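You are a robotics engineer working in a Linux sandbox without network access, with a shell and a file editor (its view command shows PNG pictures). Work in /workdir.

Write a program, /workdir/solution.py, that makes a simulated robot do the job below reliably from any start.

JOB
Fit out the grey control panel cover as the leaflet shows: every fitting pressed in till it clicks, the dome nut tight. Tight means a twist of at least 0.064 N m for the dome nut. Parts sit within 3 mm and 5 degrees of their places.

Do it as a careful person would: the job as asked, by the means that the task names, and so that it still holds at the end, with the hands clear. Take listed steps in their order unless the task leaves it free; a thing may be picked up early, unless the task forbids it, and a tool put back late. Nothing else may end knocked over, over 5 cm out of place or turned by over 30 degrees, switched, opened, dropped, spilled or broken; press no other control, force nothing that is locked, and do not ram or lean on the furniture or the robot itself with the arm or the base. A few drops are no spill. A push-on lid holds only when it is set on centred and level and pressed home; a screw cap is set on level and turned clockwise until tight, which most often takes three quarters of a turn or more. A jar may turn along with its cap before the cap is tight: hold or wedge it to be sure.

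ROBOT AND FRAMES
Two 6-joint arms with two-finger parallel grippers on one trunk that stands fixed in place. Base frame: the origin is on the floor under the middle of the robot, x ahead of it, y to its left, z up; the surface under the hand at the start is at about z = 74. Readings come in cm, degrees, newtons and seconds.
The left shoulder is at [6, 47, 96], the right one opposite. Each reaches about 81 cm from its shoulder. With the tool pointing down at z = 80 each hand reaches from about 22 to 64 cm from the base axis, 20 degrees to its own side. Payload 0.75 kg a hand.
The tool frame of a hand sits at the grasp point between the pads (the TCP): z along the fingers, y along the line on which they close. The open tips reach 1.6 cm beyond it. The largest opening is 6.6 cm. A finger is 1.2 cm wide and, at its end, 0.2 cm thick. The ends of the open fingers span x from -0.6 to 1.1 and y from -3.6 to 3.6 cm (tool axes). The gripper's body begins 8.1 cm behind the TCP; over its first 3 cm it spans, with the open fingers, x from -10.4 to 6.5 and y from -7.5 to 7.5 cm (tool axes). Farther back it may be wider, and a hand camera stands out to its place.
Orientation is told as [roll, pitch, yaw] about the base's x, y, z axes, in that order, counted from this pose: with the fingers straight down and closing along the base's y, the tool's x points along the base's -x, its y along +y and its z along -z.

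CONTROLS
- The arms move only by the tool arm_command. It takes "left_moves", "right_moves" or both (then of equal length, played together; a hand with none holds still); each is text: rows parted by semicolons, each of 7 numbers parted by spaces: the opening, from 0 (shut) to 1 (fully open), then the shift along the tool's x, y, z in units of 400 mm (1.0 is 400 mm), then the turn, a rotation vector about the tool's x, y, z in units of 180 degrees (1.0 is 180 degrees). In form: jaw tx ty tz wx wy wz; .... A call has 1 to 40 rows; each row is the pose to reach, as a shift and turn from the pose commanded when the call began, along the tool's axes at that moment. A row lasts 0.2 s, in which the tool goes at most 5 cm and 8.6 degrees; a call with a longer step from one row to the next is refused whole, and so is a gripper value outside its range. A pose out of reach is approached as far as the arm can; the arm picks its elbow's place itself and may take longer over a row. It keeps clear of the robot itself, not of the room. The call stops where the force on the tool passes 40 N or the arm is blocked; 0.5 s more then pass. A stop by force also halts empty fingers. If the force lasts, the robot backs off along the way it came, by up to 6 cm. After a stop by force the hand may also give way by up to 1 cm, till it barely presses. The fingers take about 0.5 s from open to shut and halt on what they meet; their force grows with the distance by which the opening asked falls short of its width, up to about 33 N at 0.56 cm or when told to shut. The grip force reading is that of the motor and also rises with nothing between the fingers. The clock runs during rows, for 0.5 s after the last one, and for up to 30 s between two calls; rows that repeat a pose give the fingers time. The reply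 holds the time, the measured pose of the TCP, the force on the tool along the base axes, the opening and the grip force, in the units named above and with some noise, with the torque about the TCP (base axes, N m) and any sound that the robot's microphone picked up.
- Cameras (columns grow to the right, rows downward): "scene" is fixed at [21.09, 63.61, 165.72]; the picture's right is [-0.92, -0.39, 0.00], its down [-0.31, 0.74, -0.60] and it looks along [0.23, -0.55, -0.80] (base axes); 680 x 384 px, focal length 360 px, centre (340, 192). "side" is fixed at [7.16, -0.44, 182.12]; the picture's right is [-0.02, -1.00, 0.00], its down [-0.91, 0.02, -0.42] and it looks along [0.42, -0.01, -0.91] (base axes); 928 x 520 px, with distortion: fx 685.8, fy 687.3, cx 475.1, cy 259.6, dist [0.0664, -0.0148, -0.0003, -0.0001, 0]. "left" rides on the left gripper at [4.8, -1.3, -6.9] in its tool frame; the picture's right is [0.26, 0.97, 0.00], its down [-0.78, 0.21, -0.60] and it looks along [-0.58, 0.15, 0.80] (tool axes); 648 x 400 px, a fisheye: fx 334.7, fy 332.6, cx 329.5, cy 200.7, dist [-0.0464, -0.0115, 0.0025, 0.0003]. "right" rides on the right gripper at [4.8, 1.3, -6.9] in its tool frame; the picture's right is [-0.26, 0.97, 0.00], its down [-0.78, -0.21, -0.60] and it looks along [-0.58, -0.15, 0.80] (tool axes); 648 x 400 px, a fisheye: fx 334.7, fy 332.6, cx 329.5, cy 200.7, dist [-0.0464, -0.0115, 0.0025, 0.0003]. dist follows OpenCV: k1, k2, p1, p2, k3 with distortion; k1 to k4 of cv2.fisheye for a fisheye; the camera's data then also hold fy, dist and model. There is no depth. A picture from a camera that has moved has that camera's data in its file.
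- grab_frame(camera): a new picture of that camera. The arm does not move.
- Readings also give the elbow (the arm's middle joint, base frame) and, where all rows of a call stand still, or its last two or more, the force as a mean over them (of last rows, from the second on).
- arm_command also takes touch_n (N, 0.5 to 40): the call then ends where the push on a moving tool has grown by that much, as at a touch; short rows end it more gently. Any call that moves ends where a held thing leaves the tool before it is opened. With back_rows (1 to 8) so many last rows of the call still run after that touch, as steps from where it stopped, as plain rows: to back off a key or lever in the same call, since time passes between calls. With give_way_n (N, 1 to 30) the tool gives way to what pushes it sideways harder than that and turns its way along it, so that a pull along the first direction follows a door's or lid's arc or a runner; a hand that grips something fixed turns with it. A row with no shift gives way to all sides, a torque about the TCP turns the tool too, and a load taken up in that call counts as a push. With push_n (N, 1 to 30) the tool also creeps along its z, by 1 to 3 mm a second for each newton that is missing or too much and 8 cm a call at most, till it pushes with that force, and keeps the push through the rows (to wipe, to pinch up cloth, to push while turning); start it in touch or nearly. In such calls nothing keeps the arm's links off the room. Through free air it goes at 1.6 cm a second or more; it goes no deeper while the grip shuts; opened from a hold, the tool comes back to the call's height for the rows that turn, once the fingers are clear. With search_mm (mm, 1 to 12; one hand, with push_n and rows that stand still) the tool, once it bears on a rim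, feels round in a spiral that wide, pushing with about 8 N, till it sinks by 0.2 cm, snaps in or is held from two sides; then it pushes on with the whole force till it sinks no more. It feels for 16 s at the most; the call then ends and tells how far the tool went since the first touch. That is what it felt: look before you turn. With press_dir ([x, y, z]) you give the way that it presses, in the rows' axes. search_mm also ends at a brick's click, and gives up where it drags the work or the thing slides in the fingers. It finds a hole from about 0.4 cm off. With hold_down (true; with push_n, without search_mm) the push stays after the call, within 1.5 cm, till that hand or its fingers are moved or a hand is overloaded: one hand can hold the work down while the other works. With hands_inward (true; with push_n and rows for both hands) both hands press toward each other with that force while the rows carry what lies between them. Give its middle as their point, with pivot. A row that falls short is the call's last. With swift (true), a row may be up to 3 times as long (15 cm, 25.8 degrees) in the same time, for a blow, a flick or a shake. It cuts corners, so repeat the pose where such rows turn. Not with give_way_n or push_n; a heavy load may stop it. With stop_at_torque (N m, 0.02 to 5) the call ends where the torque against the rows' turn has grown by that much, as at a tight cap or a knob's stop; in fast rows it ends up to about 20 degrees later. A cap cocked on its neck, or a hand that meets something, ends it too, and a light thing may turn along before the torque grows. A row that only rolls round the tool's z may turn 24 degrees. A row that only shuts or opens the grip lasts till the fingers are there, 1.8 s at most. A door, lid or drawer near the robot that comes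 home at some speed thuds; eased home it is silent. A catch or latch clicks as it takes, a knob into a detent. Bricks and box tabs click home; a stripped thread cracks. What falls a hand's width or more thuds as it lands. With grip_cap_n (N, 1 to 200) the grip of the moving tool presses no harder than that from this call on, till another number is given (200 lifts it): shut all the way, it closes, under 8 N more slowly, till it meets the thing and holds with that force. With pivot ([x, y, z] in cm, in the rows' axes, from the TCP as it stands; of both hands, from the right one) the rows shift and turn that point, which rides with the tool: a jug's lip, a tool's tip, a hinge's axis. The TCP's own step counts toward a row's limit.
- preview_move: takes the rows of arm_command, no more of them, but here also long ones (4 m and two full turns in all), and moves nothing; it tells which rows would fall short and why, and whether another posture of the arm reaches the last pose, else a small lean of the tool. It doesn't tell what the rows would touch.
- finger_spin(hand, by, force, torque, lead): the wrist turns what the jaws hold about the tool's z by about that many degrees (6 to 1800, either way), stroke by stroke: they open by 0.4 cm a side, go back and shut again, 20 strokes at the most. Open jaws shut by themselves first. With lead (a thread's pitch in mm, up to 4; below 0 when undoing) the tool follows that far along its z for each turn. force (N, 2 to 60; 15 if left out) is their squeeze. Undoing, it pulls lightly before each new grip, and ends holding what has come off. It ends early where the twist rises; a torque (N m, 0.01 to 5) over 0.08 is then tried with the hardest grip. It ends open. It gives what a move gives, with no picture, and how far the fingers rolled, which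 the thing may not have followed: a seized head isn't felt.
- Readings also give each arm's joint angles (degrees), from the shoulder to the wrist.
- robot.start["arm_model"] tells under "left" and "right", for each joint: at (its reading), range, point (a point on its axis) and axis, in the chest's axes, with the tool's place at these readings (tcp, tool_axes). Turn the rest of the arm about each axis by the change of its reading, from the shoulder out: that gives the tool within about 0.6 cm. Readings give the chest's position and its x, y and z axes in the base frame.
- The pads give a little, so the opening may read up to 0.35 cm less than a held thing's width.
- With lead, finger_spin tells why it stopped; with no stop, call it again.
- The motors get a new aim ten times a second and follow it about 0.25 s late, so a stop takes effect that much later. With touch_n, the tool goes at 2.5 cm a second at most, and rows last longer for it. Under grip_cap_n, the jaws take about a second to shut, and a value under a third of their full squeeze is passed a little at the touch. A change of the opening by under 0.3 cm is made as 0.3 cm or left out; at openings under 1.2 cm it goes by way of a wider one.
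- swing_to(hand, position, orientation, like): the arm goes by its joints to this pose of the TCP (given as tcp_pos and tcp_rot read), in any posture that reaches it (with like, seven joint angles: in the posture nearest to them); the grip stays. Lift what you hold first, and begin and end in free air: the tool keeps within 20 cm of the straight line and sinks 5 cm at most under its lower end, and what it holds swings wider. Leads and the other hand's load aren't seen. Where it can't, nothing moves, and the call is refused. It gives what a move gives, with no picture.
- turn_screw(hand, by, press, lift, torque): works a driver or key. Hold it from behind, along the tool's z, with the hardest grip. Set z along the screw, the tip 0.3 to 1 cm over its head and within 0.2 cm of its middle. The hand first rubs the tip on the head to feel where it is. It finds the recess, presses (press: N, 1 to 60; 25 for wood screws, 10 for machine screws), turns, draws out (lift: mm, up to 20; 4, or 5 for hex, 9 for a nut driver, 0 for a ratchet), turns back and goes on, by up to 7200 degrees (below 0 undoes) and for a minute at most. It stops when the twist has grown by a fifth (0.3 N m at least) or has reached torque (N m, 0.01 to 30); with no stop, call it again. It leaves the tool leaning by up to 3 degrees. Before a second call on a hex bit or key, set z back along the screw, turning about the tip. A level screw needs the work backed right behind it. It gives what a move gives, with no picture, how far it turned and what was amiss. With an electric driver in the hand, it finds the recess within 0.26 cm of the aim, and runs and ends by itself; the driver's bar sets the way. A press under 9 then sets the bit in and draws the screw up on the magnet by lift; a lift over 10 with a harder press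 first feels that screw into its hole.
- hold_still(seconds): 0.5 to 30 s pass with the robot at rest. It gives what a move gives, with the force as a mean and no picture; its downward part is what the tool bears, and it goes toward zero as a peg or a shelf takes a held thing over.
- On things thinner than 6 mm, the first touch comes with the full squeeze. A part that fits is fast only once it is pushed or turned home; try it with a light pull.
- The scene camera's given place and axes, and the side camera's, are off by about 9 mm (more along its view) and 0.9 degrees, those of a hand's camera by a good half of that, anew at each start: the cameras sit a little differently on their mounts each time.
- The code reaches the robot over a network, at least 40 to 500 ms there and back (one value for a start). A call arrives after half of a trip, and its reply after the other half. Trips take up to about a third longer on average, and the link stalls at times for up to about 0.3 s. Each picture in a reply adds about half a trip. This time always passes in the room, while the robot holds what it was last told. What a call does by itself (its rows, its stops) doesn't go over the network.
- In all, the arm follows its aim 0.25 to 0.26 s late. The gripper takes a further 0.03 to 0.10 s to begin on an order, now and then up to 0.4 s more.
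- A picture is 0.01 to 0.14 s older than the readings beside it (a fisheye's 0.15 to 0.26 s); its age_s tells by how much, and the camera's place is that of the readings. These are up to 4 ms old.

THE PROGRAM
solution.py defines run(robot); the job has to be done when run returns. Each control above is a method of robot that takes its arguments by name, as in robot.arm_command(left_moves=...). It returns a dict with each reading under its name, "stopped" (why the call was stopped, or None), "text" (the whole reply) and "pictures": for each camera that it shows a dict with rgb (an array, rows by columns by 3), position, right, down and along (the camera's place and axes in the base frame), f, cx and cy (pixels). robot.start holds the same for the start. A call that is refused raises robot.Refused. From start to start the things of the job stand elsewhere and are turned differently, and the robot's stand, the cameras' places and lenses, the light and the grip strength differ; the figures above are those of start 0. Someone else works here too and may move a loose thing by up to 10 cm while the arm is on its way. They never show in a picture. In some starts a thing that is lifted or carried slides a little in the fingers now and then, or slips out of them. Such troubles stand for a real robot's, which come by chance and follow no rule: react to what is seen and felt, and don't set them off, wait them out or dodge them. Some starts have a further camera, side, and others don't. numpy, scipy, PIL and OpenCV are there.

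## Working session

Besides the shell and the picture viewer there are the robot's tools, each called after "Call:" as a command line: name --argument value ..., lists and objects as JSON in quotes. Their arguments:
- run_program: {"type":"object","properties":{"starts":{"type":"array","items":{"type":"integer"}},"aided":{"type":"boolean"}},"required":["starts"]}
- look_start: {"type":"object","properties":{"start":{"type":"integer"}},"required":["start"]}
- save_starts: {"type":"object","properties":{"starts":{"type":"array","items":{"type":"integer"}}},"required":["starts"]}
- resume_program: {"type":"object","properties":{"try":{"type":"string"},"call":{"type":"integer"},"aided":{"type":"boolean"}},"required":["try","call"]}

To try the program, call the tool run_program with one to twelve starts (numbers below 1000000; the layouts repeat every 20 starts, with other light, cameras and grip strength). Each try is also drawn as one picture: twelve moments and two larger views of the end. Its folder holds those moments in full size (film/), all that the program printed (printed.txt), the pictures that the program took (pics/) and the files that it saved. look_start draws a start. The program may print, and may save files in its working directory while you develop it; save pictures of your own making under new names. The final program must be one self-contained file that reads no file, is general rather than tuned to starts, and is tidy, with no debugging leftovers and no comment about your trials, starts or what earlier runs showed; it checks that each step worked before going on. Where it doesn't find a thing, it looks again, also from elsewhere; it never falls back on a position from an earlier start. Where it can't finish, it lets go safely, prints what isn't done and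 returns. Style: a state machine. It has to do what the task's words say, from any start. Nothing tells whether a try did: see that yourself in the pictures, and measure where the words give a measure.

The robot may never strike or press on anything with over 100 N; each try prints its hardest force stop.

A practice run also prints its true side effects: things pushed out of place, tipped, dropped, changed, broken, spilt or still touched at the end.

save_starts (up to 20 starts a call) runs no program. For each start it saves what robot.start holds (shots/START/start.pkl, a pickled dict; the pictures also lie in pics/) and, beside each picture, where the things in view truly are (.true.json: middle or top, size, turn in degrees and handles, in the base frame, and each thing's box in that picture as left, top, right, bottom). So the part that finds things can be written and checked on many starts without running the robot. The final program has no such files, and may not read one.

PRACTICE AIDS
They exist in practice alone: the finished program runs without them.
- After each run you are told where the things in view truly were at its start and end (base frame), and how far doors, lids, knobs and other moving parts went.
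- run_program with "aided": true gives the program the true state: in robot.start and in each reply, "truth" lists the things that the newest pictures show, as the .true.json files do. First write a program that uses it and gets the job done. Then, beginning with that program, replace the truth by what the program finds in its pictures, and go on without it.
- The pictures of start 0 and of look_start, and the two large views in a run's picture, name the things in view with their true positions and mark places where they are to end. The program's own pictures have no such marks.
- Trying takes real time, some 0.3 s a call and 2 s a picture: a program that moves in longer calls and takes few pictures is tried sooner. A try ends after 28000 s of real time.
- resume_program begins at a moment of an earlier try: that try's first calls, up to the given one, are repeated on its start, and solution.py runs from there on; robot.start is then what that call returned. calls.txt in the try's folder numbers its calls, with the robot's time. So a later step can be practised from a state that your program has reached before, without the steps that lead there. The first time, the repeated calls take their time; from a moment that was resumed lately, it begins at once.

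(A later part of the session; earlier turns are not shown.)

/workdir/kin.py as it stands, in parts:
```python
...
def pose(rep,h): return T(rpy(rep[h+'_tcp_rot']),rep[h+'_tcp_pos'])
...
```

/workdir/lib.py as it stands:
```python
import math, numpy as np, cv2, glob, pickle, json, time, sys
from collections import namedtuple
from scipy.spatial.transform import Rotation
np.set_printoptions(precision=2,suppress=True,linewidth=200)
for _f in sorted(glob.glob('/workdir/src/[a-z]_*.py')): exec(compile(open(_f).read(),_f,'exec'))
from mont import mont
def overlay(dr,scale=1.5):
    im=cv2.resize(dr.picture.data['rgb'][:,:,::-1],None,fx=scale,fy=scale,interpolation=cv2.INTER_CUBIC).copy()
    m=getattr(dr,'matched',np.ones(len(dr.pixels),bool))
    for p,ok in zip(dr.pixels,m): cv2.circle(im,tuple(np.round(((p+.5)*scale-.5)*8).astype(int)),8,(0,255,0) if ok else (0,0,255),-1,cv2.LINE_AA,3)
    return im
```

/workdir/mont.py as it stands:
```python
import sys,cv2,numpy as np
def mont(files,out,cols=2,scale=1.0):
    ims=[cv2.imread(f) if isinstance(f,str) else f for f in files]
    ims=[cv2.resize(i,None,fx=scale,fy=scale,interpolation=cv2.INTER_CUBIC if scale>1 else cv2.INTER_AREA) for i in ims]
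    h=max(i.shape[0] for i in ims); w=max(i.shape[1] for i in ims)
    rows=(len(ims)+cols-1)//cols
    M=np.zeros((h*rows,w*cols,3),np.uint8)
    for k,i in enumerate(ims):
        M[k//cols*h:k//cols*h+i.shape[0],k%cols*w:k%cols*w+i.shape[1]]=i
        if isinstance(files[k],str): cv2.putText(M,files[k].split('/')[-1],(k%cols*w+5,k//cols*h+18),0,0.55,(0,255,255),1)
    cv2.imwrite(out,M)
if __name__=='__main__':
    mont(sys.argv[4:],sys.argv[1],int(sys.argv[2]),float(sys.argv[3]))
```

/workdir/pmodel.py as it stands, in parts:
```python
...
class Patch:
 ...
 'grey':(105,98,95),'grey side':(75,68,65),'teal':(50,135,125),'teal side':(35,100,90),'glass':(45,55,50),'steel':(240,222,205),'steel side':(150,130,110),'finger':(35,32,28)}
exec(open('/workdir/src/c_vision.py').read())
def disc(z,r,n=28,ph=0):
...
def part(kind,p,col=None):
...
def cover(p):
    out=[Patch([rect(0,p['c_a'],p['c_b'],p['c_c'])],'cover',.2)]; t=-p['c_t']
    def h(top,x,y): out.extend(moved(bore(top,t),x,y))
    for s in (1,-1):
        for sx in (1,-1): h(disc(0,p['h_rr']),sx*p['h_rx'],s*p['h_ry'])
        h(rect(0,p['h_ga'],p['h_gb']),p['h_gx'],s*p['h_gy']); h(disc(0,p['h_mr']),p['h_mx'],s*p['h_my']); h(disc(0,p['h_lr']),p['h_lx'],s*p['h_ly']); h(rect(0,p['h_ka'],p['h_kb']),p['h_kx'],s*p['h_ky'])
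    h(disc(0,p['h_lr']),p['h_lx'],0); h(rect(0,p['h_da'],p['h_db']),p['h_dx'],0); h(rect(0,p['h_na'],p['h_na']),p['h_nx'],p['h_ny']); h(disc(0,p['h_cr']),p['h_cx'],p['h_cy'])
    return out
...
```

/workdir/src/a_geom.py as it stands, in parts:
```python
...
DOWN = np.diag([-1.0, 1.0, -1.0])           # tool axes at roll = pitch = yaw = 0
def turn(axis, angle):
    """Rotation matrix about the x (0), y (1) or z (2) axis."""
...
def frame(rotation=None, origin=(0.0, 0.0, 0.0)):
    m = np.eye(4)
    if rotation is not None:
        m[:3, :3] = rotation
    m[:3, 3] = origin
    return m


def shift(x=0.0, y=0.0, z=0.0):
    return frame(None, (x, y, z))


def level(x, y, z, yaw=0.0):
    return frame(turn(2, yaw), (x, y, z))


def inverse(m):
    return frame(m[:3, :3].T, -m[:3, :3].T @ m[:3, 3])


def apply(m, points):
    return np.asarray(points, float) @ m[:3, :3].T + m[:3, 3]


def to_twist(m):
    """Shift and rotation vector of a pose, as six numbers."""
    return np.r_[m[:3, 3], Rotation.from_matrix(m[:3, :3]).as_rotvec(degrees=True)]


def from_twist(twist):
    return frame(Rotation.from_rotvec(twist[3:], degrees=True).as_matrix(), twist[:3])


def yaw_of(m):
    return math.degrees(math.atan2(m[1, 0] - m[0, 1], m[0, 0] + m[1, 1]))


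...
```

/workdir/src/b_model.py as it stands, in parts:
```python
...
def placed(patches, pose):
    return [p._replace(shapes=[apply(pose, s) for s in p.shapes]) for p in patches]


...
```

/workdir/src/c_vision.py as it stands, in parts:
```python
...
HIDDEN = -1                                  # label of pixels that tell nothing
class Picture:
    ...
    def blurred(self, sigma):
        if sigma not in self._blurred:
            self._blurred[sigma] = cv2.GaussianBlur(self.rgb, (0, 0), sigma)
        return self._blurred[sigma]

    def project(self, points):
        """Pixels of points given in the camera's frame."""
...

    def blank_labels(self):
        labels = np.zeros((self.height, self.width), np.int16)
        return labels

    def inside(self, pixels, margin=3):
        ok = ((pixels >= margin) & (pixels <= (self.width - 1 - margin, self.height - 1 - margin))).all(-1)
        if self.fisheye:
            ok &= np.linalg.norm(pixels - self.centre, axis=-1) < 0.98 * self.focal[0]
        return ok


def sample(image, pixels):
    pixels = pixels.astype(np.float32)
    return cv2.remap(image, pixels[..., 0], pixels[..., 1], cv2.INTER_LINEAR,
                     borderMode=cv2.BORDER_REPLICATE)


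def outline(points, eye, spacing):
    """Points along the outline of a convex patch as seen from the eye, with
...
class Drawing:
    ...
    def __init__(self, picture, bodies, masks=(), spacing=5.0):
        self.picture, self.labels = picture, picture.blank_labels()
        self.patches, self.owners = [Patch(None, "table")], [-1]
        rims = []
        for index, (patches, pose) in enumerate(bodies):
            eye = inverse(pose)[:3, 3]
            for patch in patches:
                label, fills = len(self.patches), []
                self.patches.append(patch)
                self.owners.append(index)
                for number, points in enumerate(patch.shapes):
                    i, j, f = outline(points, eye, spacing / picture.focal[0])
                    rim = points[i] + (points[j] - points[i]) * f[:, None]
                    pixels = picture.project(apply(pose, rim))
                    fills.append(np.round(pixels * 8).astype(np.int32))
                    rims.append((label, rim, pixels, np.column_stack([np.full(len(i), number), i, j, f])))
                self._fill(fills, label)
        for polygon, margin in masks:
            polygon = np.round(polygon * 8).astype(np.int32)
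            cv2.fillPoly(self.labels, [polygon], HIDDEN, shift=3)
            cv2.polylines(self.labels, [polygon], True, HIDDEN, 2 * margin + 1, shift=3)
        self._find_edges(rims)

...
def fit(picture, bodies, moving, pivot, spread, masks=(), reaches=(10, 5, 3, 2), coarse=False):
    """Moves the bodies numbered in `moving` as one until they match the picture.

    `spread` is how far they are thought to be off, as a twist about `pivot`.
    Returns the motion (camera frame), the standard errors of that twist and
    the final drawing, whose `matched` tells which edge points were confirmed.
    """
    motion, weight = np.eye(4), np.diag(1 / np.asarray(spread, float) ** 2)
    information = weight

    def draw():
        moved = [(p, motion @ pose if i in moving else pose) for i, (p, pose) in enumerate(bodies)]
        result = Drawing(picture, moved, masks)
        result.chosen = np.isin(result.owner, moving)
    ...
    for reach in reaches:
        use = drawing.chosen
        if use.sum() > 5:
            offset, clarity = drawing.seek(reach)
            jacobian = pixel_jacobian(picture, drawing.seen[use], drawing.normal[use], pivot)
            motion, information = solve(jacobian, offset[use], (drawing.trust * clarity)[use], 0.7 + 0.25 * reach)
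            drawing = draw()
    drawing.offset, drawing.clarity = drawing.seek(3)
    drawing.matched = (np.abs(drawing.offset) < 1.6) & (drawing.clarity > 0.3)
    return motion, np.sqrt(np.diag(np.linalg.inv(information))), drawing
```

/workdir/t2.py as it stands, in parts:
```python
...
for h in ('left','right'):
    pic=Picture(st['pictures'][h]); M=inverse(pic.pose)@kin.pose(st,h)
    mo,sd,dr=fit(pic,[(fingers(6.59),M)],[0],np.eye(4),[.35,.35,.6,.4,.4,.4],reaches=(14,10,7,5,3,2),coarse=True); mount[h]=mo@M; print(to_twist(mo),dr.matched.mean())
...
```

```bash
cd /workdir; export OMP_NUM_THREADS=1; cat >> src/a_geom.py <<'E'


def leaning(heading, lean, tip):
    """Tool pose with the fingers' ends at `tip`. The camera's side of the hand
    faces `heading`, and the fingers slant that way by `lean`."""
    axes = turn(2, heading) @ turn(1, -lean) @ DOWN @ turn(2, 180)
    return frame(axes, np.asarray(tip, float) - axes @ FINGERTIP)


def between(a, b, fraction):
    """The pose that lies part of the way from a to b."""
    axes = a[:3, :3] @ from_twist(to_twist(inverse(a) @ b) * fraction)[:3, :3]
    return frame(axes, a[:3, 3] + (b[:3, 3] - a[:3, 3]) * fraction)


# The joints, from the shoulder out: waist, upper arm, elbow, forearm roll, wrist pitch, wrist roll.
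UPPER_ARM, FOREARM, HAND = 30.594, 30.0, 19.974
SHOULDER = {"left": np.array([6.0, 47.0, 96.0]), "right": np.array([6.0, -47.0, 96.0])}
WRIST_TO_TOOL = np.array([[0.0, 0, 1], [0, 1, 0], [-1, 0, 0]])


def forward(side, q):
    upper = turn(2, q[0]) @ turn(1, q[1])
    fore = upper @ turn(1, q[2])
    hand = fore @ turn(0, q[3]) @ turn(1, q[4]) @ turn(0, q[5])
    return frame(hand @ WRIST_TO_TOOL,
                 SHOULDER[side] + UPPER_ARM * upper[:, 0] + FOREARM * fore[:, 0] + HAND * hand[:, 0])


def stretch(side, pose):
    """Distance from the shoulder to the wrist."""
    return np.linalg.norm(pose[:3, 3] - HAND * pose[:3, 2] - SHOULDER[side])


def backward(side, pose):
    """Joint angles for a tool pose, with the elbow up and the wrist bent down."""
    wrist = pose[:3, 3] - HAND * pose[:3, 2] - SHOULDER[side]
    distance = np.linalg.norm(wrist)
    bend = math.acos(np.clip((distance ** 2 - UPPER_ARM ** 2 - FOREARM ** 2) / (2 * UPPER_ARM * FOREARM), -1, 0.995))
    rise = math.asin(wrist[2] / distance) + math.atan2(FOREARM * math.sin(bend), UPPER_ARM + FOREARM * math.cos(bend))
    arm = np.degrees([math.atan2(wrist[1], wrist[0]), -rise, bend])
    m = (turn(2, arm[0]) @ turn(1, arm[1] + arm[2])).T @ pose[:3, :3] @ WRIST_TO_TOOL.T
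    return np.r_[arm, np.degrees([math.atan2(m[1, 0], -m[2, 0]), math.acos(np.clip(m[0, 0], -1, 1)),
                                  math.atan2(m[0, 1], m[0, 2])])]


def tip_jacobian(side, q):
    """Shift of the fingers' ends for a degree of each joint (3 x 6)."""
    tips = [apply(forward(side, q + step), FINGERTIP) for step in np.vstack([np.zeros(6), 0.01 * np.eye(6)])]
    return (np.array(tips[1:]) - tips[0]).T / 0.01
E
cat >> src/c_vision.py <<'E'


def silhouettes(picture, patches, pose, margin):
    """Masks that hide a body, given in the camera's frame, from a fit."""
    masks = []
    for patch in patches:
        points = apply(pose, patch.shapes[0])
        i, j, f = outline(points, np.zeros(3), 0.03)
        masks.append((picture.project(points[i] + (points[j] - points[i]) * f[:, None]), margin))
    return masks


def tint(rgb):
    """Hue and brightness, scaled so that a step of 1 is a clear difference."""
    rgb = np.maximum(rgb, 0) + 6.0
    total = rgb.sum(-1, keepdims=True)
    return np.concatenate([rgb / total / 0.05, np.log(total) / 0.45], -1).astype(np.float32)


class TopView:
    """A picture laid on a level plane: rows run along x and columns along y."""

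    def __init__(self, picture, camera, height, masks=(), pitch=0.4, x=(20, 90), y=(-60, 65)):
        self.corner, self.pitch = np.array([x[0], y[0]], float), pitch
        xs, ys = np.meshgrid(np.arange(*x, pitch), np.arange(*y, pitch), indexing="ij")
        points = apply(inverse(camera), np.stack([xs, ys, np.full_like(xs, height)], -1))
        pixels = picture.project(points)
        hidden = picture.hidden(masks).astype(np.float32)
        self.valid = picture.inside(pixels) & (points[..., 2] > 1) & (sample(hidden, pixels) == 0)
        self.rgb = sample(picture.blurred(1.0), pixels)
        green = self.valid & (self.rgb[..., 1] > 1.04 * self.rgb[..., [0, 2]].max(-1))
        if green.sum() > 50:
            self.rgb /= np.median(self.rgb[green], axis=0) / COLOURS["table"]

    def find(self, patches, yaws, radius=26.0):
        """Where a body's colours, ringed by the table's, match best: x, y, yaw."""
        half = int(radius / self.pitch)
        names = sorted({p.colour for p in patches if "side" not in p.colour})
        seen = tint(self.rgb)
        evidence = [(np.exp(-0.5 * ((seen - tint(np.array(COLOURS[n]))) ** 2).sum(-1) / 1.7) - 0.3) * self.valid
                    for n in names]
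        size = [cv2.getOptimalDFTSize(n + 2 * half) for n in self.valid.shape]
        spectra = [np.fft.rfft2(e, size) for e in evidence]
        best = (-np.inf,)
        for yaw in yaws:
            labels = np.full((2 * half + 1,) * 2, -1, np.int16)
            for patch in patches:
                if patch.colour in names:
                    flat = half - apply(level(0, 0, 0, yaw), patch.shapes[0])[:, 1::-1] / self.pitch
                    hull = cv2.convexHull(np.round(flat * 8).astype(np.int32))
                    cv2.fillPoly(labels, [hull], names.index(patch.colour), shift=3)
            areas = [labels == i for i in range(len(names))]
            total = sum(s * np.fft.rfft2(a / math.sqrt(a.sum() + 20), size) for s, a in zip(spectra, areas))
            score = np.fft.irfft2(total, size)[half:half + self.valid.shape[0], half:half + self.valid.shape[1]]
            at = np.unravel_index(score.argmax(), score.shape)
            best = max(best, (score[at], *(self.corner + self.pitch * np.array(at)), yaw))
        return best[1:]
E
python3 - <<'E'
import re
s=open('/workdir/src/c_vision.py').read()
s=s.replace('''    def blank_labels(self):
        labels = np.zeros((self.height, self.width), np.int16)
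        return labels
''','''    def hidden(self, masks):
        """The pixels under the masks: polygons, each with a margin (px)."""
        covered = np.zeros((self.height, self.width), np.uint8)
        for polygon, margin in masks:
            polygon = np.round(polygon * 8).astype(np.int32)
            cv2.fillPoly(covered, [polygon], 1, shift=3)
            cv2.polylines(covered, [polygon], True, 1, 2 * margin + 1, shift=3)
        return covered > 0
''')
s=s.replace('''picture, picture.blank_labels()''','''picture, np.zeros((picture.height, picture.width), np.int16)''')
s=s.replace('''        for polygon, margin in masks:
            polygon = np.round(polygon * 8).astype(np.int32)
            cv2.fillPoly(self.labels, [polygon], HIDDEN, shift=3)
            cv2.polylines(self.labels, [polygon], True, HIDDEN, 2 * margin + 1, shift=3)
''','''        self.labels[picture.hidden(masks)] = HIDDEN
''')
s=s.replace("Where a body's colours, ringed by the table's, match best","Where a body's colours match best")
open('/workdir/src/c_vision.py','w').write(s)
E
cat > t4.py <<'E'
from lib import *
def body(name,eye):
    if name=='cover':
        return COVER+[Patch([HOLES[k[1]]+(*k[4],0)],'dark') for k in KIT if k[1] in HOLES]
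    ks=sorted([k for k in KIT if k[2]==name],key=lambda k:-np.hypot(*(np.array(k[3])-eye[:2])))
    return BOARDS[name]+[p for k in ks for p in placed(LOOKS[k[1]],shift(*k[3]))]
out={}
for s in range(20):
    st=pickle.load(open(f'shots/{s}/start.pkl','rb')); tr=json.load(open(glob.glob(f'shots/{s}/pics/*side.true.json')[0]))
    if s==0: print(str(tr)[:600]); print(st['chest position'])
    line=''
    for cam in ('side','scene'):
        pic=Picture(st['pictures'][cam]); t=time.time()
        for name,z,yaws in (('left',76.2,range(-45,46,5)),('right',76.2,range(-45,46,5)),('cover',79.3,range(-15,16,5))):
            v=TopView(pic,pic.pose,z); x,y,yaw=v.find(body(name,np.zeros(3)),yaws)
            C=inverse(pic.pose); ps=C@level(x,y,z,yaw)
            mo,sd,dr=fit(pic,[(body(name,inverse(ps)[:3,3]),ps)],[0],ps,[1,1,.01,.01,.01,3],reaches=(5,3,2),coarse=True)
            P=pic.pose@mo@ps; out[s,cam,name]=P
            line+=' %s %.1f %.1f %.0f (%.2f)'%(name[0],P[0,3],P[1,3],yaw_of(P),dr.matched.mean())
        line+=' |'
    print(s,line,st['chest position'],'%.1f'%(time.time()-t))
pickle.dump(out,open('layouts.pkl','wb'))
E
ls shots/0 shots/0/pics; python3 t4.py
```

```text
shots/0:
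pics
start.pkl

shots/0/pics:
000_left.json
000_left.png
000_left.true.json
000_right.json
000_right.png
000_right.true.json
000_scene.json
000_scene.png
000_scene.true.json
000_side.json
000_side.png
000_side.true.json
{'time_s': 0.0, 'things': [{'name': 'stop collar', 'centre': [51.7, -39.4, 76.2], 'size': [4.4, 4.4, 1.7], 'yaw': -89.0, 'tilt': 0, 'foot_top_z': [75.4, 77.1], 'box': [695, 262, 724, 289]}, {'name': 'display bezel', 'centre': [58.4, 46.4, 76.2], 'size': [9.0, 5.6, 2.0], 'yaw': -90.0, 'tilt': 0, 'foot_top_z': [75.2, 77.2], 'box': [164, 231, 225, 264]}, {'name': 'vent grille', 'centre': [58.4, 35.9, 76.2], 'size': [5.6, 4.0, 2.0], 'yaw': -90.0, 'tilt': 0, 'foot_top_z': [75.2, 77.2], 'box': [239, 234, 277, 258]}, {'name': 'vent grille', 'centre': [59.4, -27.0, 76.2], 'size': [5.6, 4.0, 2.0], 'yaw
[-0.01, -0.02, 95.99]
0  l 58.7 35.2 -1 (0.92) r 59.6 -27.9 1 (0.92) c 53.6 4.2 -0 (0.81) | l 56.8 34.8 0 (0.91) r 58.2 -26.9 3 (0.93) c 51.9 4.6 1 (0.99) | [-0.01, -0.02, 95.99] 0.9
1  l 52.0 36.9 11 (0.96) r 56.9 -25.6 -9 (0.97) c 53.1 5.5 -0 (0.89) | l 52.5 35.8 11 (0.87) r 57.4 -26.5 -8 (0.95) c 77.5 5.0 -5 (0.26) | [-0.0, -0.0, 96.02] 1.1
2  l 55.9 32.9 2 (0.96) r 62.2 -21.2 -1 (0.98) c 53.6 5.3 -1 (1.00) | l 57.2 33.9 2 (0.86) r 64.0 -21.3 -1 (0.90) c 55.1 5.7 0 (0.77) | [0.0, 0.0, 96.01] 0.7
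3  l 61.3 33.0 -2 (0.92) r 64.5 -23.4 7 (0.84) c 55.3 5.4 0 (0.85) | l 58.6 32.8 -2 (0.92) r 61.7 -23.2 7 (0.98) c 52.7 5.4 0 (1.00) | [0.0, 0.0, 96.0] 0.7
4  l 50.2 34.3 13 (0.98) r 55.9 -23.8 11 (0.91) c 53.2 5.3 0 (0.98) | l 48.6 33.4 14 (0.69) r 54.6 -24.8 11 (0.97) c 78.8 14.5 0 (0.19) | [-0.01, 0.02, 96.0] 0.7
5  l 53.8 32.1 4 (0.97) r 52.9 -29.5 -18 (0.96) c 52.6 4.6 1 (0.97) | l 55.2 30.9 4 (0.95) r 54.2 -31.4 -19 (0.93) c 54.0 3.1 0 (1.00) | [0.0, 0.01, 96.0] 0.7
6  l 57.5 36.5 12 (0.97) r 60.0 -24.3 -1 (0.96) c 53.0 4.7 -0 (0.91) | l 58.6 35.9 13 (0.95) r 62.3 -26.4 -0 (0.96) c 54.8 3.6 1 (0.98) | [0.0, 0.0, 96.01] 1.0
7  l 58.2 31.4 -1 (0.96) r 68.2 -25.4 -3 (0.97) c 52.8 4.8 0 (0.85) | l 59.1 29.5 -2 (0.95) r 68.2 -28.1 -4 (0.98) c 53.2 2.8 -0 (1.00) | [-0.0, -0.0, 96.01] 0.8
8  l 63.6 35.0 4 (0.93) r 60.8 -25.0 11 (0.94) c 52.6 5.3 0 (1.00) | l 62.0 33.2 4 (0.83) r 58.8 -26.6 11 (0.85) c 76.7 6.2 6 (0.22) | [0.0, -0.01, 96.01] 0.8
9  l 56.0 39.9 29 (0.95) r 63.2 -27.9 6 (0.96) c 53.1 4.4 0 (1.00) | l 60.6 39.6 29 (0.76) r 69.8 -32.2 5 (0.68) c 79.8 18.4 -0 (0.28) | [0.0, -0.01, 96.01] 0.7
10  l 55.8 41.7 26 (0.95) r 71.6 -26.7 -0 (0.97) c 53.8 5.5 0 (1.00) | l 54.1 41.5 26 (0.98) r 69.6 -25.5 0 (0.96) c 51.9 5.9 0 (0.84) | [0.02, 0.01, 95.99] 0.8
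11  l 52.7 35.0 -16 (0.95) r 52.2 -23.2 -6 (0.95) c 52.6 5.7 -0 (0.90) | l 51.3 33.4 -17 (0.96) r 49.8 -24.0 -6 (0.93) c 50.6 4.8 -1 (0.99) | [0.01, 0.02, 96.02] 0.7
12  l 65.4 33.7 1 (0.98) r 51.0 -26.9 -18 (0.98) c 53.3 5.8 -0 (0.76) | l 66.5 31.1 1 (0.66) r 52.4 -33.2 -16 (0.75) c 54.8 1.7 1 (0.53) | [-0.0, 0.01, 96.01] 0.7
13  l 54.2 39.3 32 (0.97) r 63.1 -24.2 4 (0.93) c 54.2 5.2 0 (1.00) | l 55.8 43.9 31 (0.70) r 63.6 -22.6 4 (0.79) c 55.6 7.9 -1 (0.60) | [-0.0, -0.0, 96.0] 0.8
14  l 58.5 36.2 -5 (0.97) r 59.3 -24.8 4 (0.95) c 53.0 4.6 0 (0.84) | l 57.7 39.0 -6 (0.86) r 57.5 -19.0 2 (0.63) c 51.5 8.9 -1 (0.55) | [0.0, 0.0, 96.01] 0.7
15  l 70.3 33.3 2 (0.94) r 53.4 -26.6 -1 (0.98) c 53.6 5.2 -0 (1.00) | l 71.1 31.5 2 (0.94) r 54.3 -29.6 -1 (0.97) c 54.4 3.0 0 (0.99) | [-0.0, -0.01, 96.0] 0.7
16  l 62.4 36.0 -10 (0.93) r 59.7 -24.4 -1 (0.84) c 54.3 4.6 0 (1.00) | l 61.1 37.6 -10 (0.94) r 58.5 -20.6 -1 (0.98) c 53.0 7.2 0 (0.92) | [-0.0, 0.01, 96.0] 0.8
17  l 50.8 35.3 -13 (0.95) r 69.3 -25.5 1 (0.97) c 54.5 4.7 0 (0.91) | l 49.9 36.5 -12 (0.73) r 68.6 -25.2 1 (0.95) c 79.3 17.3 0 (0.19) | [0.01, 0.01, 96.0] 0.7
18  l 56.2 33.5 -13 (0.92) r 48.1 -25.4 26 (0.84) c 52.9 4.2 -0 (1.00) | l 55.2 37.9 -13 (0.92) r 46.9 -18.7 26 (0.77) c 51.5 9.4 -1 (0.72) | [0.01, -0.0, 95.99] 1.0
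19  l 58.7 33.7 -23 (0.92) r 55.1 -27.3 -4 (0.91) c 53.1 5.4 -0 (0.93) | l 57.7 35.2 -23 (0.81) r 54.9 -26.8 -3 (0.99) c 79.5 0.2 -1 (0.25) | [-0.01, -0.01, 96.01] 1.0
```

```bash
cd /workdir; export OMP_NUM_THREADS=1; python3 - <<'E'
s=open('/workdir/src/c_vision.py').read()
s=s.replace("return motion, np.sqrt(np.diag(np.linalg.inv(information))), drawing","return motion, np.linalg.inv(information), drawing")
s=s.replace("the standard errors of that twist and","the covariance of that twist and")
s=s.replace("    drawing.matched = (np.abs(drawing.offset) < 1.6) & (drawing.clarity > 0.3)\n","""    drawing.matched = (np.abs(drawing.offset) < 1.6) & (drawing.clarity > 0.3)
    trust = drawing.trust * drawing.chosen
    drawing.score = (trust * drawing.matched).sum() / (trust.sum() + 1.0)
""")
s=s.replace("the final drawing, whose `matched` tells which edge points were confirmed.","the final drawing, whose `score` is the share of their edges that was confirmed.")
open('/workdir/src/c_vision.py','w').write(s)
E
cat > src/d_arms.py <<'E'
# -------------------------------------------------------------------- arms

FULL_OPENING = 6.59
CRUISE = 85.5                                # height of the fingertips on their way
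SAG = np.array([0.0, -0.35, -0.15, 0.0, 0.0, 0.0])       # how far a motor's aim leads its joint at rest
PLAY = np.array([0.1, 0.85, 0.5, 0.15, 0.25, 0.15])      # and by how much more while it moves


class Survey:
    """A Kalman filter over the zero errors of the joints and over the places
    (x, y, z, yaw) of the two boards and the cover."""

    ZEROS = {"left": slice(0, 6), "right": slice(6, 12)}
    PLACES = {"left": slice(12, 16), "right": slice(16, 20), "cover": slice(20, 24)}
    NOISE = np.array([0.1, 0.1, 0.1, 0.3, 0.3, 0.3])

    def __init__(self):
        self.state = np.zeros(24)
        self.covariance = np.diag(np.r_[np.tile([1.5, 1.2, 1.5, 3.0, 3.0, 2.0], 2), np.ones(12)] ** 2)

    def zero(self, side):
        return self.state[self.ZEROS[side]]

    def place(self, name):
        return level(*self.state[self.PLACES[name]])

    def locate(self, name, place, spread):
        """Forgets where a thing was and starts again from a rough place."""
        slot = self.PLACES[name]
        self.state[slot] = place
        self.covariance[slot, :] = self.covariance[:, slot] = 0.0
        self.covariance[slot, slot] = np.diag(np.square(spread))

    def _mismatch(self, state, arm, name, seen):
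        """The twist about the fingertips from where a thing should be to where it was seen."""
        hand = forward(arm.side, arm.joints + state[self.ZEROS[arm.side]])
        pivot = shift(*apply(hand, FINGERTIP))
        return to_twist(inverse(pivot) @ hand @ seen @ inverse(level(*state[self.PLACES[name]])) @ pivot)

    def _slope(self, state, arm, name, seen):
        base, slope = self._mismatch(state, arm, name, seen), np.zeros((6, 24))
        for i in np.r_[self.ZEROS[arm.side], self.PLACES[name]]:
            slope[:, i] = (self._mismatch(state + 1e-4 * np.eye(24)[i], arm, name, seen) - base) / 1e-4
        return base, slope

    def spread(self, arm, name):
        """How far a thing may be seen off its place, as a twist about the fingertips."""
        _, slope = self._slope(self.state, arm, name, inverse(arm.pose) @ self.place(name))
        return np.sqrt(np.diag(slope @ self.covariance @ slope.T) + self.NOISE ** 2)

    def update(self, arm, name, seen, covariance):
        state = self.state
        for _ in range(3):
            mismatch, slope = self._slope(state, arm, name, seen)
            total = slope @ self.covariance @ slope.T + covariance + np.diag(self.NOISE ** 2)
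            gain = self.covariance @ slope.T @ np.linalg.inv(total)
            state = self.state - gain @ (mismatch + slope @ (self.state - state))
        self.state, self.covariance = state, self.covariance - gain @ total @ gain.T


class Arm:
    """One arm. Goals are true poses: the joints' zero errors and their
    friction are allowed for on the way to the motors."""

    def __init__(self, robot, side, survey):
        self.robot, self.side, self.survey = robot, side, survey
        self.read(robot.start)
        self.aim, self.slack = self.joints + SAG, np.zeros(6)
        self.jaw = min(self.opening, FULL_OPENING)
        self.mount = None                    # the tool's pose in its camera's frame

    def read(self, reply):
        axes = Rotation.from_euler("xyz", reply[self.side + "_tcp_rot"], degrees=True).as_matrix() @ DOWN
        self.reading = frame(axes, reply[self.side + "_tcp_pos"])
        self.joints = backward(self.side, self.reading)
        self.opening = reply[self.side + "_gripper_width"]
        self.force = np.array(reply.get(self.side + "_mean force", reply[self.side + "_ft_force"]))

    @property
    def pose(self):
        return forward(self.side, self.joints + self.survey.zero(self.side))

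    @property
    def tip(self):
        return apply(self.pose, FINGERTIP)

    def joints_for(self, pose):
        return backward(self.side, pose) - self.survey.zero(self.side)

    def send(self, aims, **options):
        """Plays the motors' aims as rows, with more rows where a step is too long."""
        path = [(self.aim, forward(self.side, self.aim))]
        for aim in aims:
            start = path[-1][0]
            step = to_twist(inverse(path[-1][1]) @ forward(self.side, aim))
            count = 1 + int(max(np.linalg.norm(step[:3]) / 4.5, np.linalg.norm(step[3:]) / 7.8))
            path += [(q, forward(self.side, q)) for q in np.linspace(start, aim, count + 1)[1:]]
        for first in range(0, len(path) - 1, 40):
            base, rows = inverse(path[first][1]), []
            for self.aim, pose in path[first + 1:first + 41]:
                twist = to_twist(base @ pose) / (40, 40, 40, 180, 180, 180)
                rows.append(" ".join(f"{value:.6f}" for value in (self.jaw / FULL_OPENING, *twist)))
            reply = self.robot.arm_command(**{self.side + "_moves": ";".join(rows)}, **options)
            self.read(reply)
            if reply["stopped"] or "push_n" in options:
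                self.aim = self.joints + SAG + PLAY * self.slack
                break
        return reply

    def follow(self, path, **options):
        """Moves through a list of joint readings, leading each joint by its friction."""
        before, previous, aims = self.joints, self.joints, []
        for q in path:
            self.slack = np.clip(self.slack + (q - previous) / (0.03 + 0.1 * PLAY), -1, 1)
            aims.append(q + SAG + PLAY * self.slack)
            previous = q
        reply = self.send(aims + aims[-1:], **options)
        lead = self.aim - self.joints - SAG
        stuck = np.abs(self.joints - before) < 0.1
        self.slack = np.where(stuck, np.clip(lead / PLAY, -1, 1), self.slack)
        far = np.abs(self.joints - before).max() > 8
        self.aim = self.aim - (0.8 if far else 0.4) * (lead - PLAY * self.slack)
        return reply

    def line(self, start, goal, step):
        distance = np.linalg.norm(to_twist(inverse(start) @ goal) * (1, 1, 1, 0.4, 0.4, 0.4))
        return [self.joints_for(between(start, goal, f)) for f in np.linspace(0, 1, 2 + int(distance / step))[1:]]

    def move(self, goal, step=1.0, **options):
        """Goes straight to a pose."""
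        return self.follow(self.line(self.pose, goal, step), **options)

    def settle(self, goal, sideways, upward, tries=4):
        """Goes straight to a pose, and again until the fingertips are that near it."""
        for _ in range(tries):
            self.move(goal)
            miss = self.tip - apply(goal, FINGERTIP)
            if np.hypot(*miss[:2]) < sideways and abs(miss[2]) < upward:
                return True
        return False

    def travel(self, goal, height=CRUISE, path=()):
        """Rises, swings over by the joints and comes down on the goal from above."""
        start = forward(self.side, path[-1] + self.survey.zero(self.side)) if len(path) else self.pose
        low, high = (apply(p, FINGERTIP)[2] for p in (start, goal))
        up, over = shift(z=max(height - low, 0.0)) @ start, shift(z=max(height - high, 1.0)) @ goal
        a, b = backward(self.side, up), backward(self.side, over)
        count = 3 + int(max(np.linalg.norm(up[:3, 3] - over[:3, 3]) / 3.2, np.abs(b - a).max() / 6.0))
        swing = [forward(self.side, a + (b - a) * (f - 0.1 * math.sin(2 * math.pi * f)))
                 for f in np.linspace(0, 1, count + 1)[1:]]
        swing = [self.joints_for(shift(z=max(height - apply(p, FINGERTIP)[2], 0.0)) @ p) for p in swing]
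        return self.follow(list(path) + self.line(start, up, 2.0) + swing + self.line(over, goal, 1.5))

    def grip(self, opening, rows=2, **options):
        self.jaw = min(opening, FULL_OPENING)
        return self.send([self.aim] * rows, **options)
E
cat > src/e_kit.py <<'E'
# ---------------------------------------------------------------- fittings

# Half sizes where the fingers take a fitting (one for a round one), its height and the length of its peg.
Size = namedtuple("Size", "half height peg")
SIZES = {
    "rivet": Size((0.775,), 0.95, 1.3), "grommet": Size((1.345,), 0.98, 0.9), "collar": Size((2.185,), 0.88, 0.8),
    "red lamp": Size((0.95,), 1.65, 1.2), "yellow lamp": Size((0.95,), 1.65, 1.2),
    "green lamp": Size((0.95,), 1.65, 1.2), "stop button": Size((1.585,), 1.8, 1.0),
    "key": Size((1.165, 1.55), 1.28, 1.3), "gland": Size((1.27, 1.27), 1.82, 1.2),
    "grille": Size((2.0, 2.77), 0.93, 1.0), "bezel": Size((2.775, 4.48), 0.955, 1.0),
    "window": Size((2.075, 3.75), 0.9, 1.0), "nut": Size((1.37, 1.19), 1.8, 0.0),
}
STANDS_ON = {"nut": "gland", "stop button": "collar", "window": "bezel"}
SEAT_HEIGHT = {"nut": 0.92, "stop button": 0.88, "window": 0.955}


class Fitting:
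    def __init__(self, step, kind, board, pocket, hole):
        self.step, self.kind, self.size, self.looks = step, kind, SIZES[kind], LOOKS[kind]
        self.carrier, self.pose = board, shift(*pocket)      # what it is on, and where on that
        self.seat = shift(*hole, SEAT_HEIGHT.get(kind, 0.0))
        self.round = len(self.size.half) == 1
        self.done = False


# The hand's heading and lean in the fitting's frame, where its tips are, how wide the thing is there, a cost.
Grasp = namedtuple("Grasp", "heading lean tip width cost")


def grasps(part):
    """The ways to take an upright fitting. A round one may be turned at will."""
    half = part.size.half
    for lean in range(-20, 41, 5):
        height = 0.2 + 0.5 * abs(math.sin(math.radians(lean))) + (0.35 if part.kind == "stop button" else 0.0)
        if part.round:
            yield Grasp(0, lean, (0, 0, height), 2 * half[0], 0.0)
        elif part.kind == "nut":
            for heading in range(0, 360, 60):
                yield Grasp(heading, lean, (0, 0, height), 2 * half[1], (lean / 3) ** 2)
        else:
            for heading, across in ((0, 1), (90, 0), (180, 1), (270, 0)):
                if half[across] < 2.9:
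                    yield Grasp(heading, lean, (0, 0, height), 2 * half[across], 0.3 * half[across])


def hand_on(pose, grasp):
    return pose @ leaning(grasp.heading, grasp.lean, grasp.tip)


def strain(side, pose):
    """How awkward a tool pose is for an arm; infinite beyond its reach."""
    q, reach = backward(side, pose), stretch(side, pose)
    if reach > 59.6 or q[4] < 12 or abs(q[5]) > 163 or abs(q[3]) > 110:
        return math.inf
    lever = (turn(2, -q[0]) @ pose[:3, 2])[1] * HAND
    lean = math.degrees(math.acos(-pose[2, 2]))
    return (max(reach - 55, 0) / 2) ** 2 + (max(25 - q[4], 0) / 8) ** 2 + (lever / 5) ** 2 + (lean / 20) ** 2


def turns(part):
    """The turns about its own axis that leave a fitting as it was."""
    period = 10 if part.round else {"gland": 90, "nut": 60}.get(part.kind, 360)
    return [level(0, 0, 0, yaw) for yaw in range(0, 360, period)]


Plan = namedtuple("Plan", "cost side grasp source target")


def plan_move(part, sides, source, target):
    """The easiest arm and grasp to take a fitting from one pose to another.
    `source` and `target` of the plan are the turns to give those poses."""
    best = Plan(math.inf, None, None, None, None)
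    for side in sides:
        for grasp in grasps(part):
            ends = []
            for pose, choices in ((source, turns(part) if part.round else [np.eye(4)]), (target, turns(part))):
                hands = [hand_on(pose @ choice, grasp) for choice in choices]
                ends.append([(cost, backward(side, hand)[5], choice) for hand, choice in zip(hands, choices)
                             if (cost := strain(side, hand)) < 30])
            for first, second in itertools.product(*ends):
                cost = grasp.cost + 0.6 * first[0] + second[0] + (abs(first[1] - second[1]) + abs(first[1])) / 200
                if cost < best.cost:
                    best = Plan(cost, side, grasp, first[2], second[2])
    return best
E
sed -i 's/^import math, numpy/import itertools, math, numpy/' lib.py
cat > t5.py <<'E'
from lib import *
lay=pickle.load(open('layouts.pkl','rb'))
C=level(53.3,5,79.3,0)
for s in (0,10,15):
    print('start',s)
    for k in KIT:
        p=Fitting(*k); t=time.time(); src=lay[s,'side',k[2]]@p.pose
        pl=plan_move(p,('left','right'),src,C@p.seat)
        if pl.side is None: print(k[1],k[2],'NONE'); continue
        a,b=hand_on(src@pl.source,pl.grasp),hand_on(C@p.seat@pl.target,pl.grasp)
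        print('%-12s %-5s %-5s cost %.1f head %d lean %d'%(k[1],k[2],pl.side,pl.cost,pl.grasp.heading,pl.grasp.lean),'pick',backward(pl.side,a).round(),'%.1f'%stretch(pl.side,a),'put',backward(pl.side,b).round(),'%.1f'%stretch(pl.side,b),'%.2f'%(time.time()-t))
E
python3 t5.py
```

```text
start 0
rivet        left  left  cost 1.7 head 0 lean -15 pick [-19. -60. 116.  -1.  19.   2.] 32.3 put [-26. -26.  43.  -1.  58.   5.] 56.3 0.15
rivet        left  left  cost 0.0 head 0 lean 0 pick [-12. -55. 106.   0.  39.  -2.] 36.4 put [-35. -42.  74.   0.  59.  -5.] 48.5 0.18
rivet        right right cost 4.9 head 0 lean 30 pick [ 29. -29.  61.  -1.  88.  -2.] 52.3 put [  37.  -25.   45.  -13.   41. -156.] 55.9 0.18
rivet        right right cost 0.0 head 0 lean 0 pick [ 22. -51.  98.  -0.  43.   1.] 39.6 put [ 43. -30.  51.   0.  70.   3.] 54.8 0.19
grille       left  left  cost 3.6 head 180 lean -20 pick [-14. -40.  78.   9.  33. -20.] 47.1 put [-36. -26.  45.  14.  56. -42.] 56.0 0.02
grommet      left  left  cost 0.1 head 0 lean -5 pick [ -1. -45.  86.   0.  44.  -0.] 44.3 put [-31. -32.  55.   0.  63.  -1.] 53.9 0.19
grille       right right cost 12.6 head 0 lean 30 pick [  24.  -38.   80.  -29.   23. -133.] 46.5 put [  46.  -13.   22.  -24.   61. -126.] 59.5 0.04
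grommet      right right cost 1.1 head 0 lean -15 pick [ 17. -45.  88.   2.  32.  -7.] 43.6 put [ 39. -27.  46.   0.  57.  -1.] 55.9 0.19
red lamp     right right cost 13.9 head 0 lean 40 pick [ 17. -46. 103. 104.  16.  56.] 37.8 put [ 48. -11.  22.  12.  40. 162.] 59.4 0.20
green lamp   left  left  cost 4.6 head 0 lean 25 pick [-10. -23.  46.   0.  92.   1.] 55.8 put [-47. -23.  40.  10.  49. 158.] 57.0 0.16
yellow lamp  left  left  cost 1.9 head 0 lean -20 pick [-17. -49.  96.   6.  23. -11.] 40.5 put [-42. -27.  46.   1.  51.  -3.] 55.8 0.15
key          left  left  cost 1.1 head 180 lean -5 pick [-17. -50.  96.   2.  40. -18.] 40.7 put [-45. -27.  45.   4.  69. -46.] 56.0 0.02
key          right right cost 8.0 head 90 lean 20 pick [ 16. -45.  89.  28.  44.  84.] 43.1 put [ 45. -18.  29.  15.  66. 131.] 58.7 0.02
gland        left  left  cost 0.6 head 180 lean 0 pick [ -8. -50.  95.   0.  44.  -7.] 40.8 put [-38. -32.  54.   0.  68. -38.] 54.0 0.05
bezel        left  left  cost 21.8 head 270 lean 40 pick [ 14. -22.  52. -40.  76. -61.] 54.6 put [ -28.  -11.   21.  -39.   64. -105.] 59.5 0.01
collar       right right cost 0.9 head 0 lean -15 pick [  8. -49.  95.   2.  29.  -5.] 41.1 put [ 45. -29.  49.   2.  55.  -6.] 55.1 0.16
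nut          left  left  cost 0.1 head 180 lean 0 pick [  1. -53. 102.   0.  41.   1.] 38.2 put [-38. -33.  54.   0.  69.  22.] 54.1 0.10
stop button  right right cost 1.1 head 0 lean -15 pick [ 11. -58. 112.   1.  21.  -1.] 33.8 put [ 45. -30.  49.   1.  56.  -5.] 55.2 0.15
window right NONE
start 10
rivet        left  left  cost 1.8 head 0 lean -15 pick [-21. -60. 116.  -3.  19.   5.] 32.0 put [-26. -26.  43.  -1.  58.   5.] 56.3 0.11
rivet        left  left  cost 0.0 head 0 lean 0 pick [-16. -58. 112.   0.  37.  -2.] 33.9 put [-35. -42.  74.   0.  59.  -5.] 48.5 0.12
rivet        right right cost 5.3 head 0 lean 25 pick [  27.  -43.   87.  -19.   23. -147.] 43.8 put [  36.  -21.   37.   -9.   51. -160.] 57.5 0.10
rivet        right right cost 0.0 head 0 lean 0 pick [ 19. -34.  64.  -0.  60.  -1.] 51.3 put [ 43. -30.  51.   0.  70.   3.] 54.8 0.18
grille       left  left  cost 4.1 head 180 lean -20 pick [-11. -44.  86.  22.  33. -54.] 44.2 put [-36. -26.  45.  14.  56. -42.] 56.0 0.02
grommet      left  left  cost 0.1 head 0 lean -5 pick [  2. -54. 104.   1.  35.  -4.] 37.2 put [-31. -32.  55.   0.  63.  -1.] 53.9 0.18
grille       right right cost 13.1 head 0 lean 35 pick [  21.  -18.   41.  -21.   36. -145.] 56.8 put [  47.  -17.   31.  -31.   54. -120.] 58.4 0.02
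grommet      right right cost 1.2 head 0 lean -15 pick [ 15. -25.  48.   2.  52.  -6.] 55.4 put [ 39. -27.  46.   0.  57.  -1.] 55.9 0.15
red lamp     right right cost 13.3 head 0 lean 40 pick [ 15. -31.  70.  50.  21. 113.] 49.5 put [ 48. -11.  22.  12.  40. 162.] 59.4 0.15
green lamp   left  left  cost 4.5 head 0 lean 25 pick [ -6. -32.  64.  -1.  83.  -2.] 51.4 put [-47. -23.  40.  10.  49. 158.] 57.0 0.16
yellow lamp  left  left  cost 2.1 head 0 lean -20 pick [-12. -52. 102.  -2.  20.   4.] 38.1 put [-42. -27.  46.   1.  51.  -3.] 55.8 0.17
key          left  left  cost 1.1 head 90 lean -5 pick [-14. -52.  99.  -6.  40.  55.] 39.5 put [-43. -27.  45.  -4.  69.  49.] 56.1 0.02
key          right right cost 8.0 head 90 lean 20 pick [ 14. -26.  50.  22.  62.  94.] 54.9 put [ 45. -18.  29.  15.  66. 131.] 58.7 0.02
gland        left  left  cost 0.6 head 180 lean 0 pick [ -8. -55. 106.   0.  39. -34.] 36.4 put [-38. -32.  54.   0.  68. -38.] 54.0 0.05
bezel        left  left  cost 22.0 head 270 lean 40 pick [ 23. -41.  90. -53.  53. -54.] 42.7 put [ -28.  -11.   21.  -39.   64. -105.] 59.5 0.01
collar       right right cost 0.9 head 0 lean -15 pick [  8. -31.  59.   1.  47.  -2.] 52.8 put [ 45. -29.  49.   2.  55.  -6.] 55.1 0.16
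nut          left  left  cost 0.2 head 180 lean 0 pick [ -1. -62. 118.   0.  34. -27.] 31.3 put [-38. -33.  54.   0.  69. -38.] 54.0 0.11
stop button  right right cost 0.9 head 0 lean -15 pick [ 10. -43.  83.  -0.  36.   1.] 45.5 put [ 45. -30.  49.   1.  56.  -5.] 55.2 0.16
window right NONE
start 15
rivet        left  left  cost 1.4 head 0 lean -15 pick [-18. -45.  86.  -0.  33.   0.] 44.2 put [-26. -26.  43.  -1.  58.   5.] 56.3 0.11
rivet        left  left  cost 0.0 head 0 lean 0 pick [-12. -39.  75.   0.  55.  -4.] 48.2 put [-35. -42.  74.   0.  59.  -5.] 48.5 0.12
rivet        right right cost 4.9 head 0 lean 30 pick [ 37. -36.  75.  -1.  81.  -2.] 48.1 put [  37.  -25.   45.  -13.   41. -156.] 55.9 0.10
rivet        right right cost 0.0 head 0 lean 0 pick [ 29. -58. 110.  -0.  37.  -0.] 34.7 put [ 43. -30.  51.   0.  70.   3.] 54.8 0.12
grille       left  left  cost 5.9 head 0 lean 25 pick [-14. -20.  41.  10.  46. 159.] 56.7 put [-37. -30.  53.  20.  48. 132.] 54.2 0.01
grommet      left  left  cost 0.2 head 0 lean -5 pick [ -3. -25.  47.   0.  63.  -5.] 55.5 put [-31. -32.  55.   0.  63.  -1.] 53.9 0.11
grille       right right cost 12.9 head 0 lean 30 pick [  30.  -45.   93.  -45.   21. -111.] 41.8 put [  46.  -13.   22.  -24.   61. -126.] 59.5 0.01
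grommet      right right cost 1.1 head 0 lean -15 pick [ 22. -53. 102.  -2.  25.   4.] 38.1 put [ 39. -27.  46.   0.  57.  -1.] 55.9 0.11
red lamp     right right cost 14.2 head 0 lean 40 pick [ 18. -19.  44.  24.  98.  35.] 56.3 put [ 48. -11.  22.  12.  40. 162.] 59.4 0.11
green lamp   left  left  cost 4.6 head 0 lean 25 pick [-12. -36.  72.  12.  30. 157.] 48.9 put [-47. -23.  40.  10.  49. 158.] 57.0 0.10
yellow lamp  left  left  cost 1.8 head 0 lean -20 pick [-15. -31.  61.  -2.  40.   5.] 52.3 put [-42. -27.  46.   1.  51.  -3.] 55.8 0.13
key          left  left  cost 1.1 head 180 lean -5 pick [-16. -32.  60.   2.  57. -19.] 52.6 put [-45. -27.  45.   4.  69. -46.] 56.0 0.03
key          right right cost 7.9 head 90 lean 20 pick [ 21. -52. 104.  33.  36.  85.] 37.5 put [ 45. -18.  29.  15.  66. 131.] 58.7 0.03
gland        left  left  cost 0.6 head 180 lean 0 pick [ -9. -32.  60.   0.  62. -11.] 52.4 put [-38. -32.  54.   0.  68. -38.] 54.0 0.07
bezel left NONE
collar       right right cost 1.1 head 0 lean -15 pick [ 12. -57. 110.  -2.  22.   5.] 34.8 put [ 46. -29.  49.  -2.  55.   7.] 55.1 0.22
nut          left  left  cost 0.2 head 180 lean 0 pick [ -2. -37.  71.   0.  56.  -4.] 49.3 put [-38. -33.  54.   0.  69.  22.] 54.1 0.12
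stop button  right right cost 1.5 head 0 lean -10 pick [ 16. -64. 122.   2.  22.  -5.] 29.6 put [ 45. -26.  39.   1.  66.  -5.] 57.0 0.11
window right NONE
```

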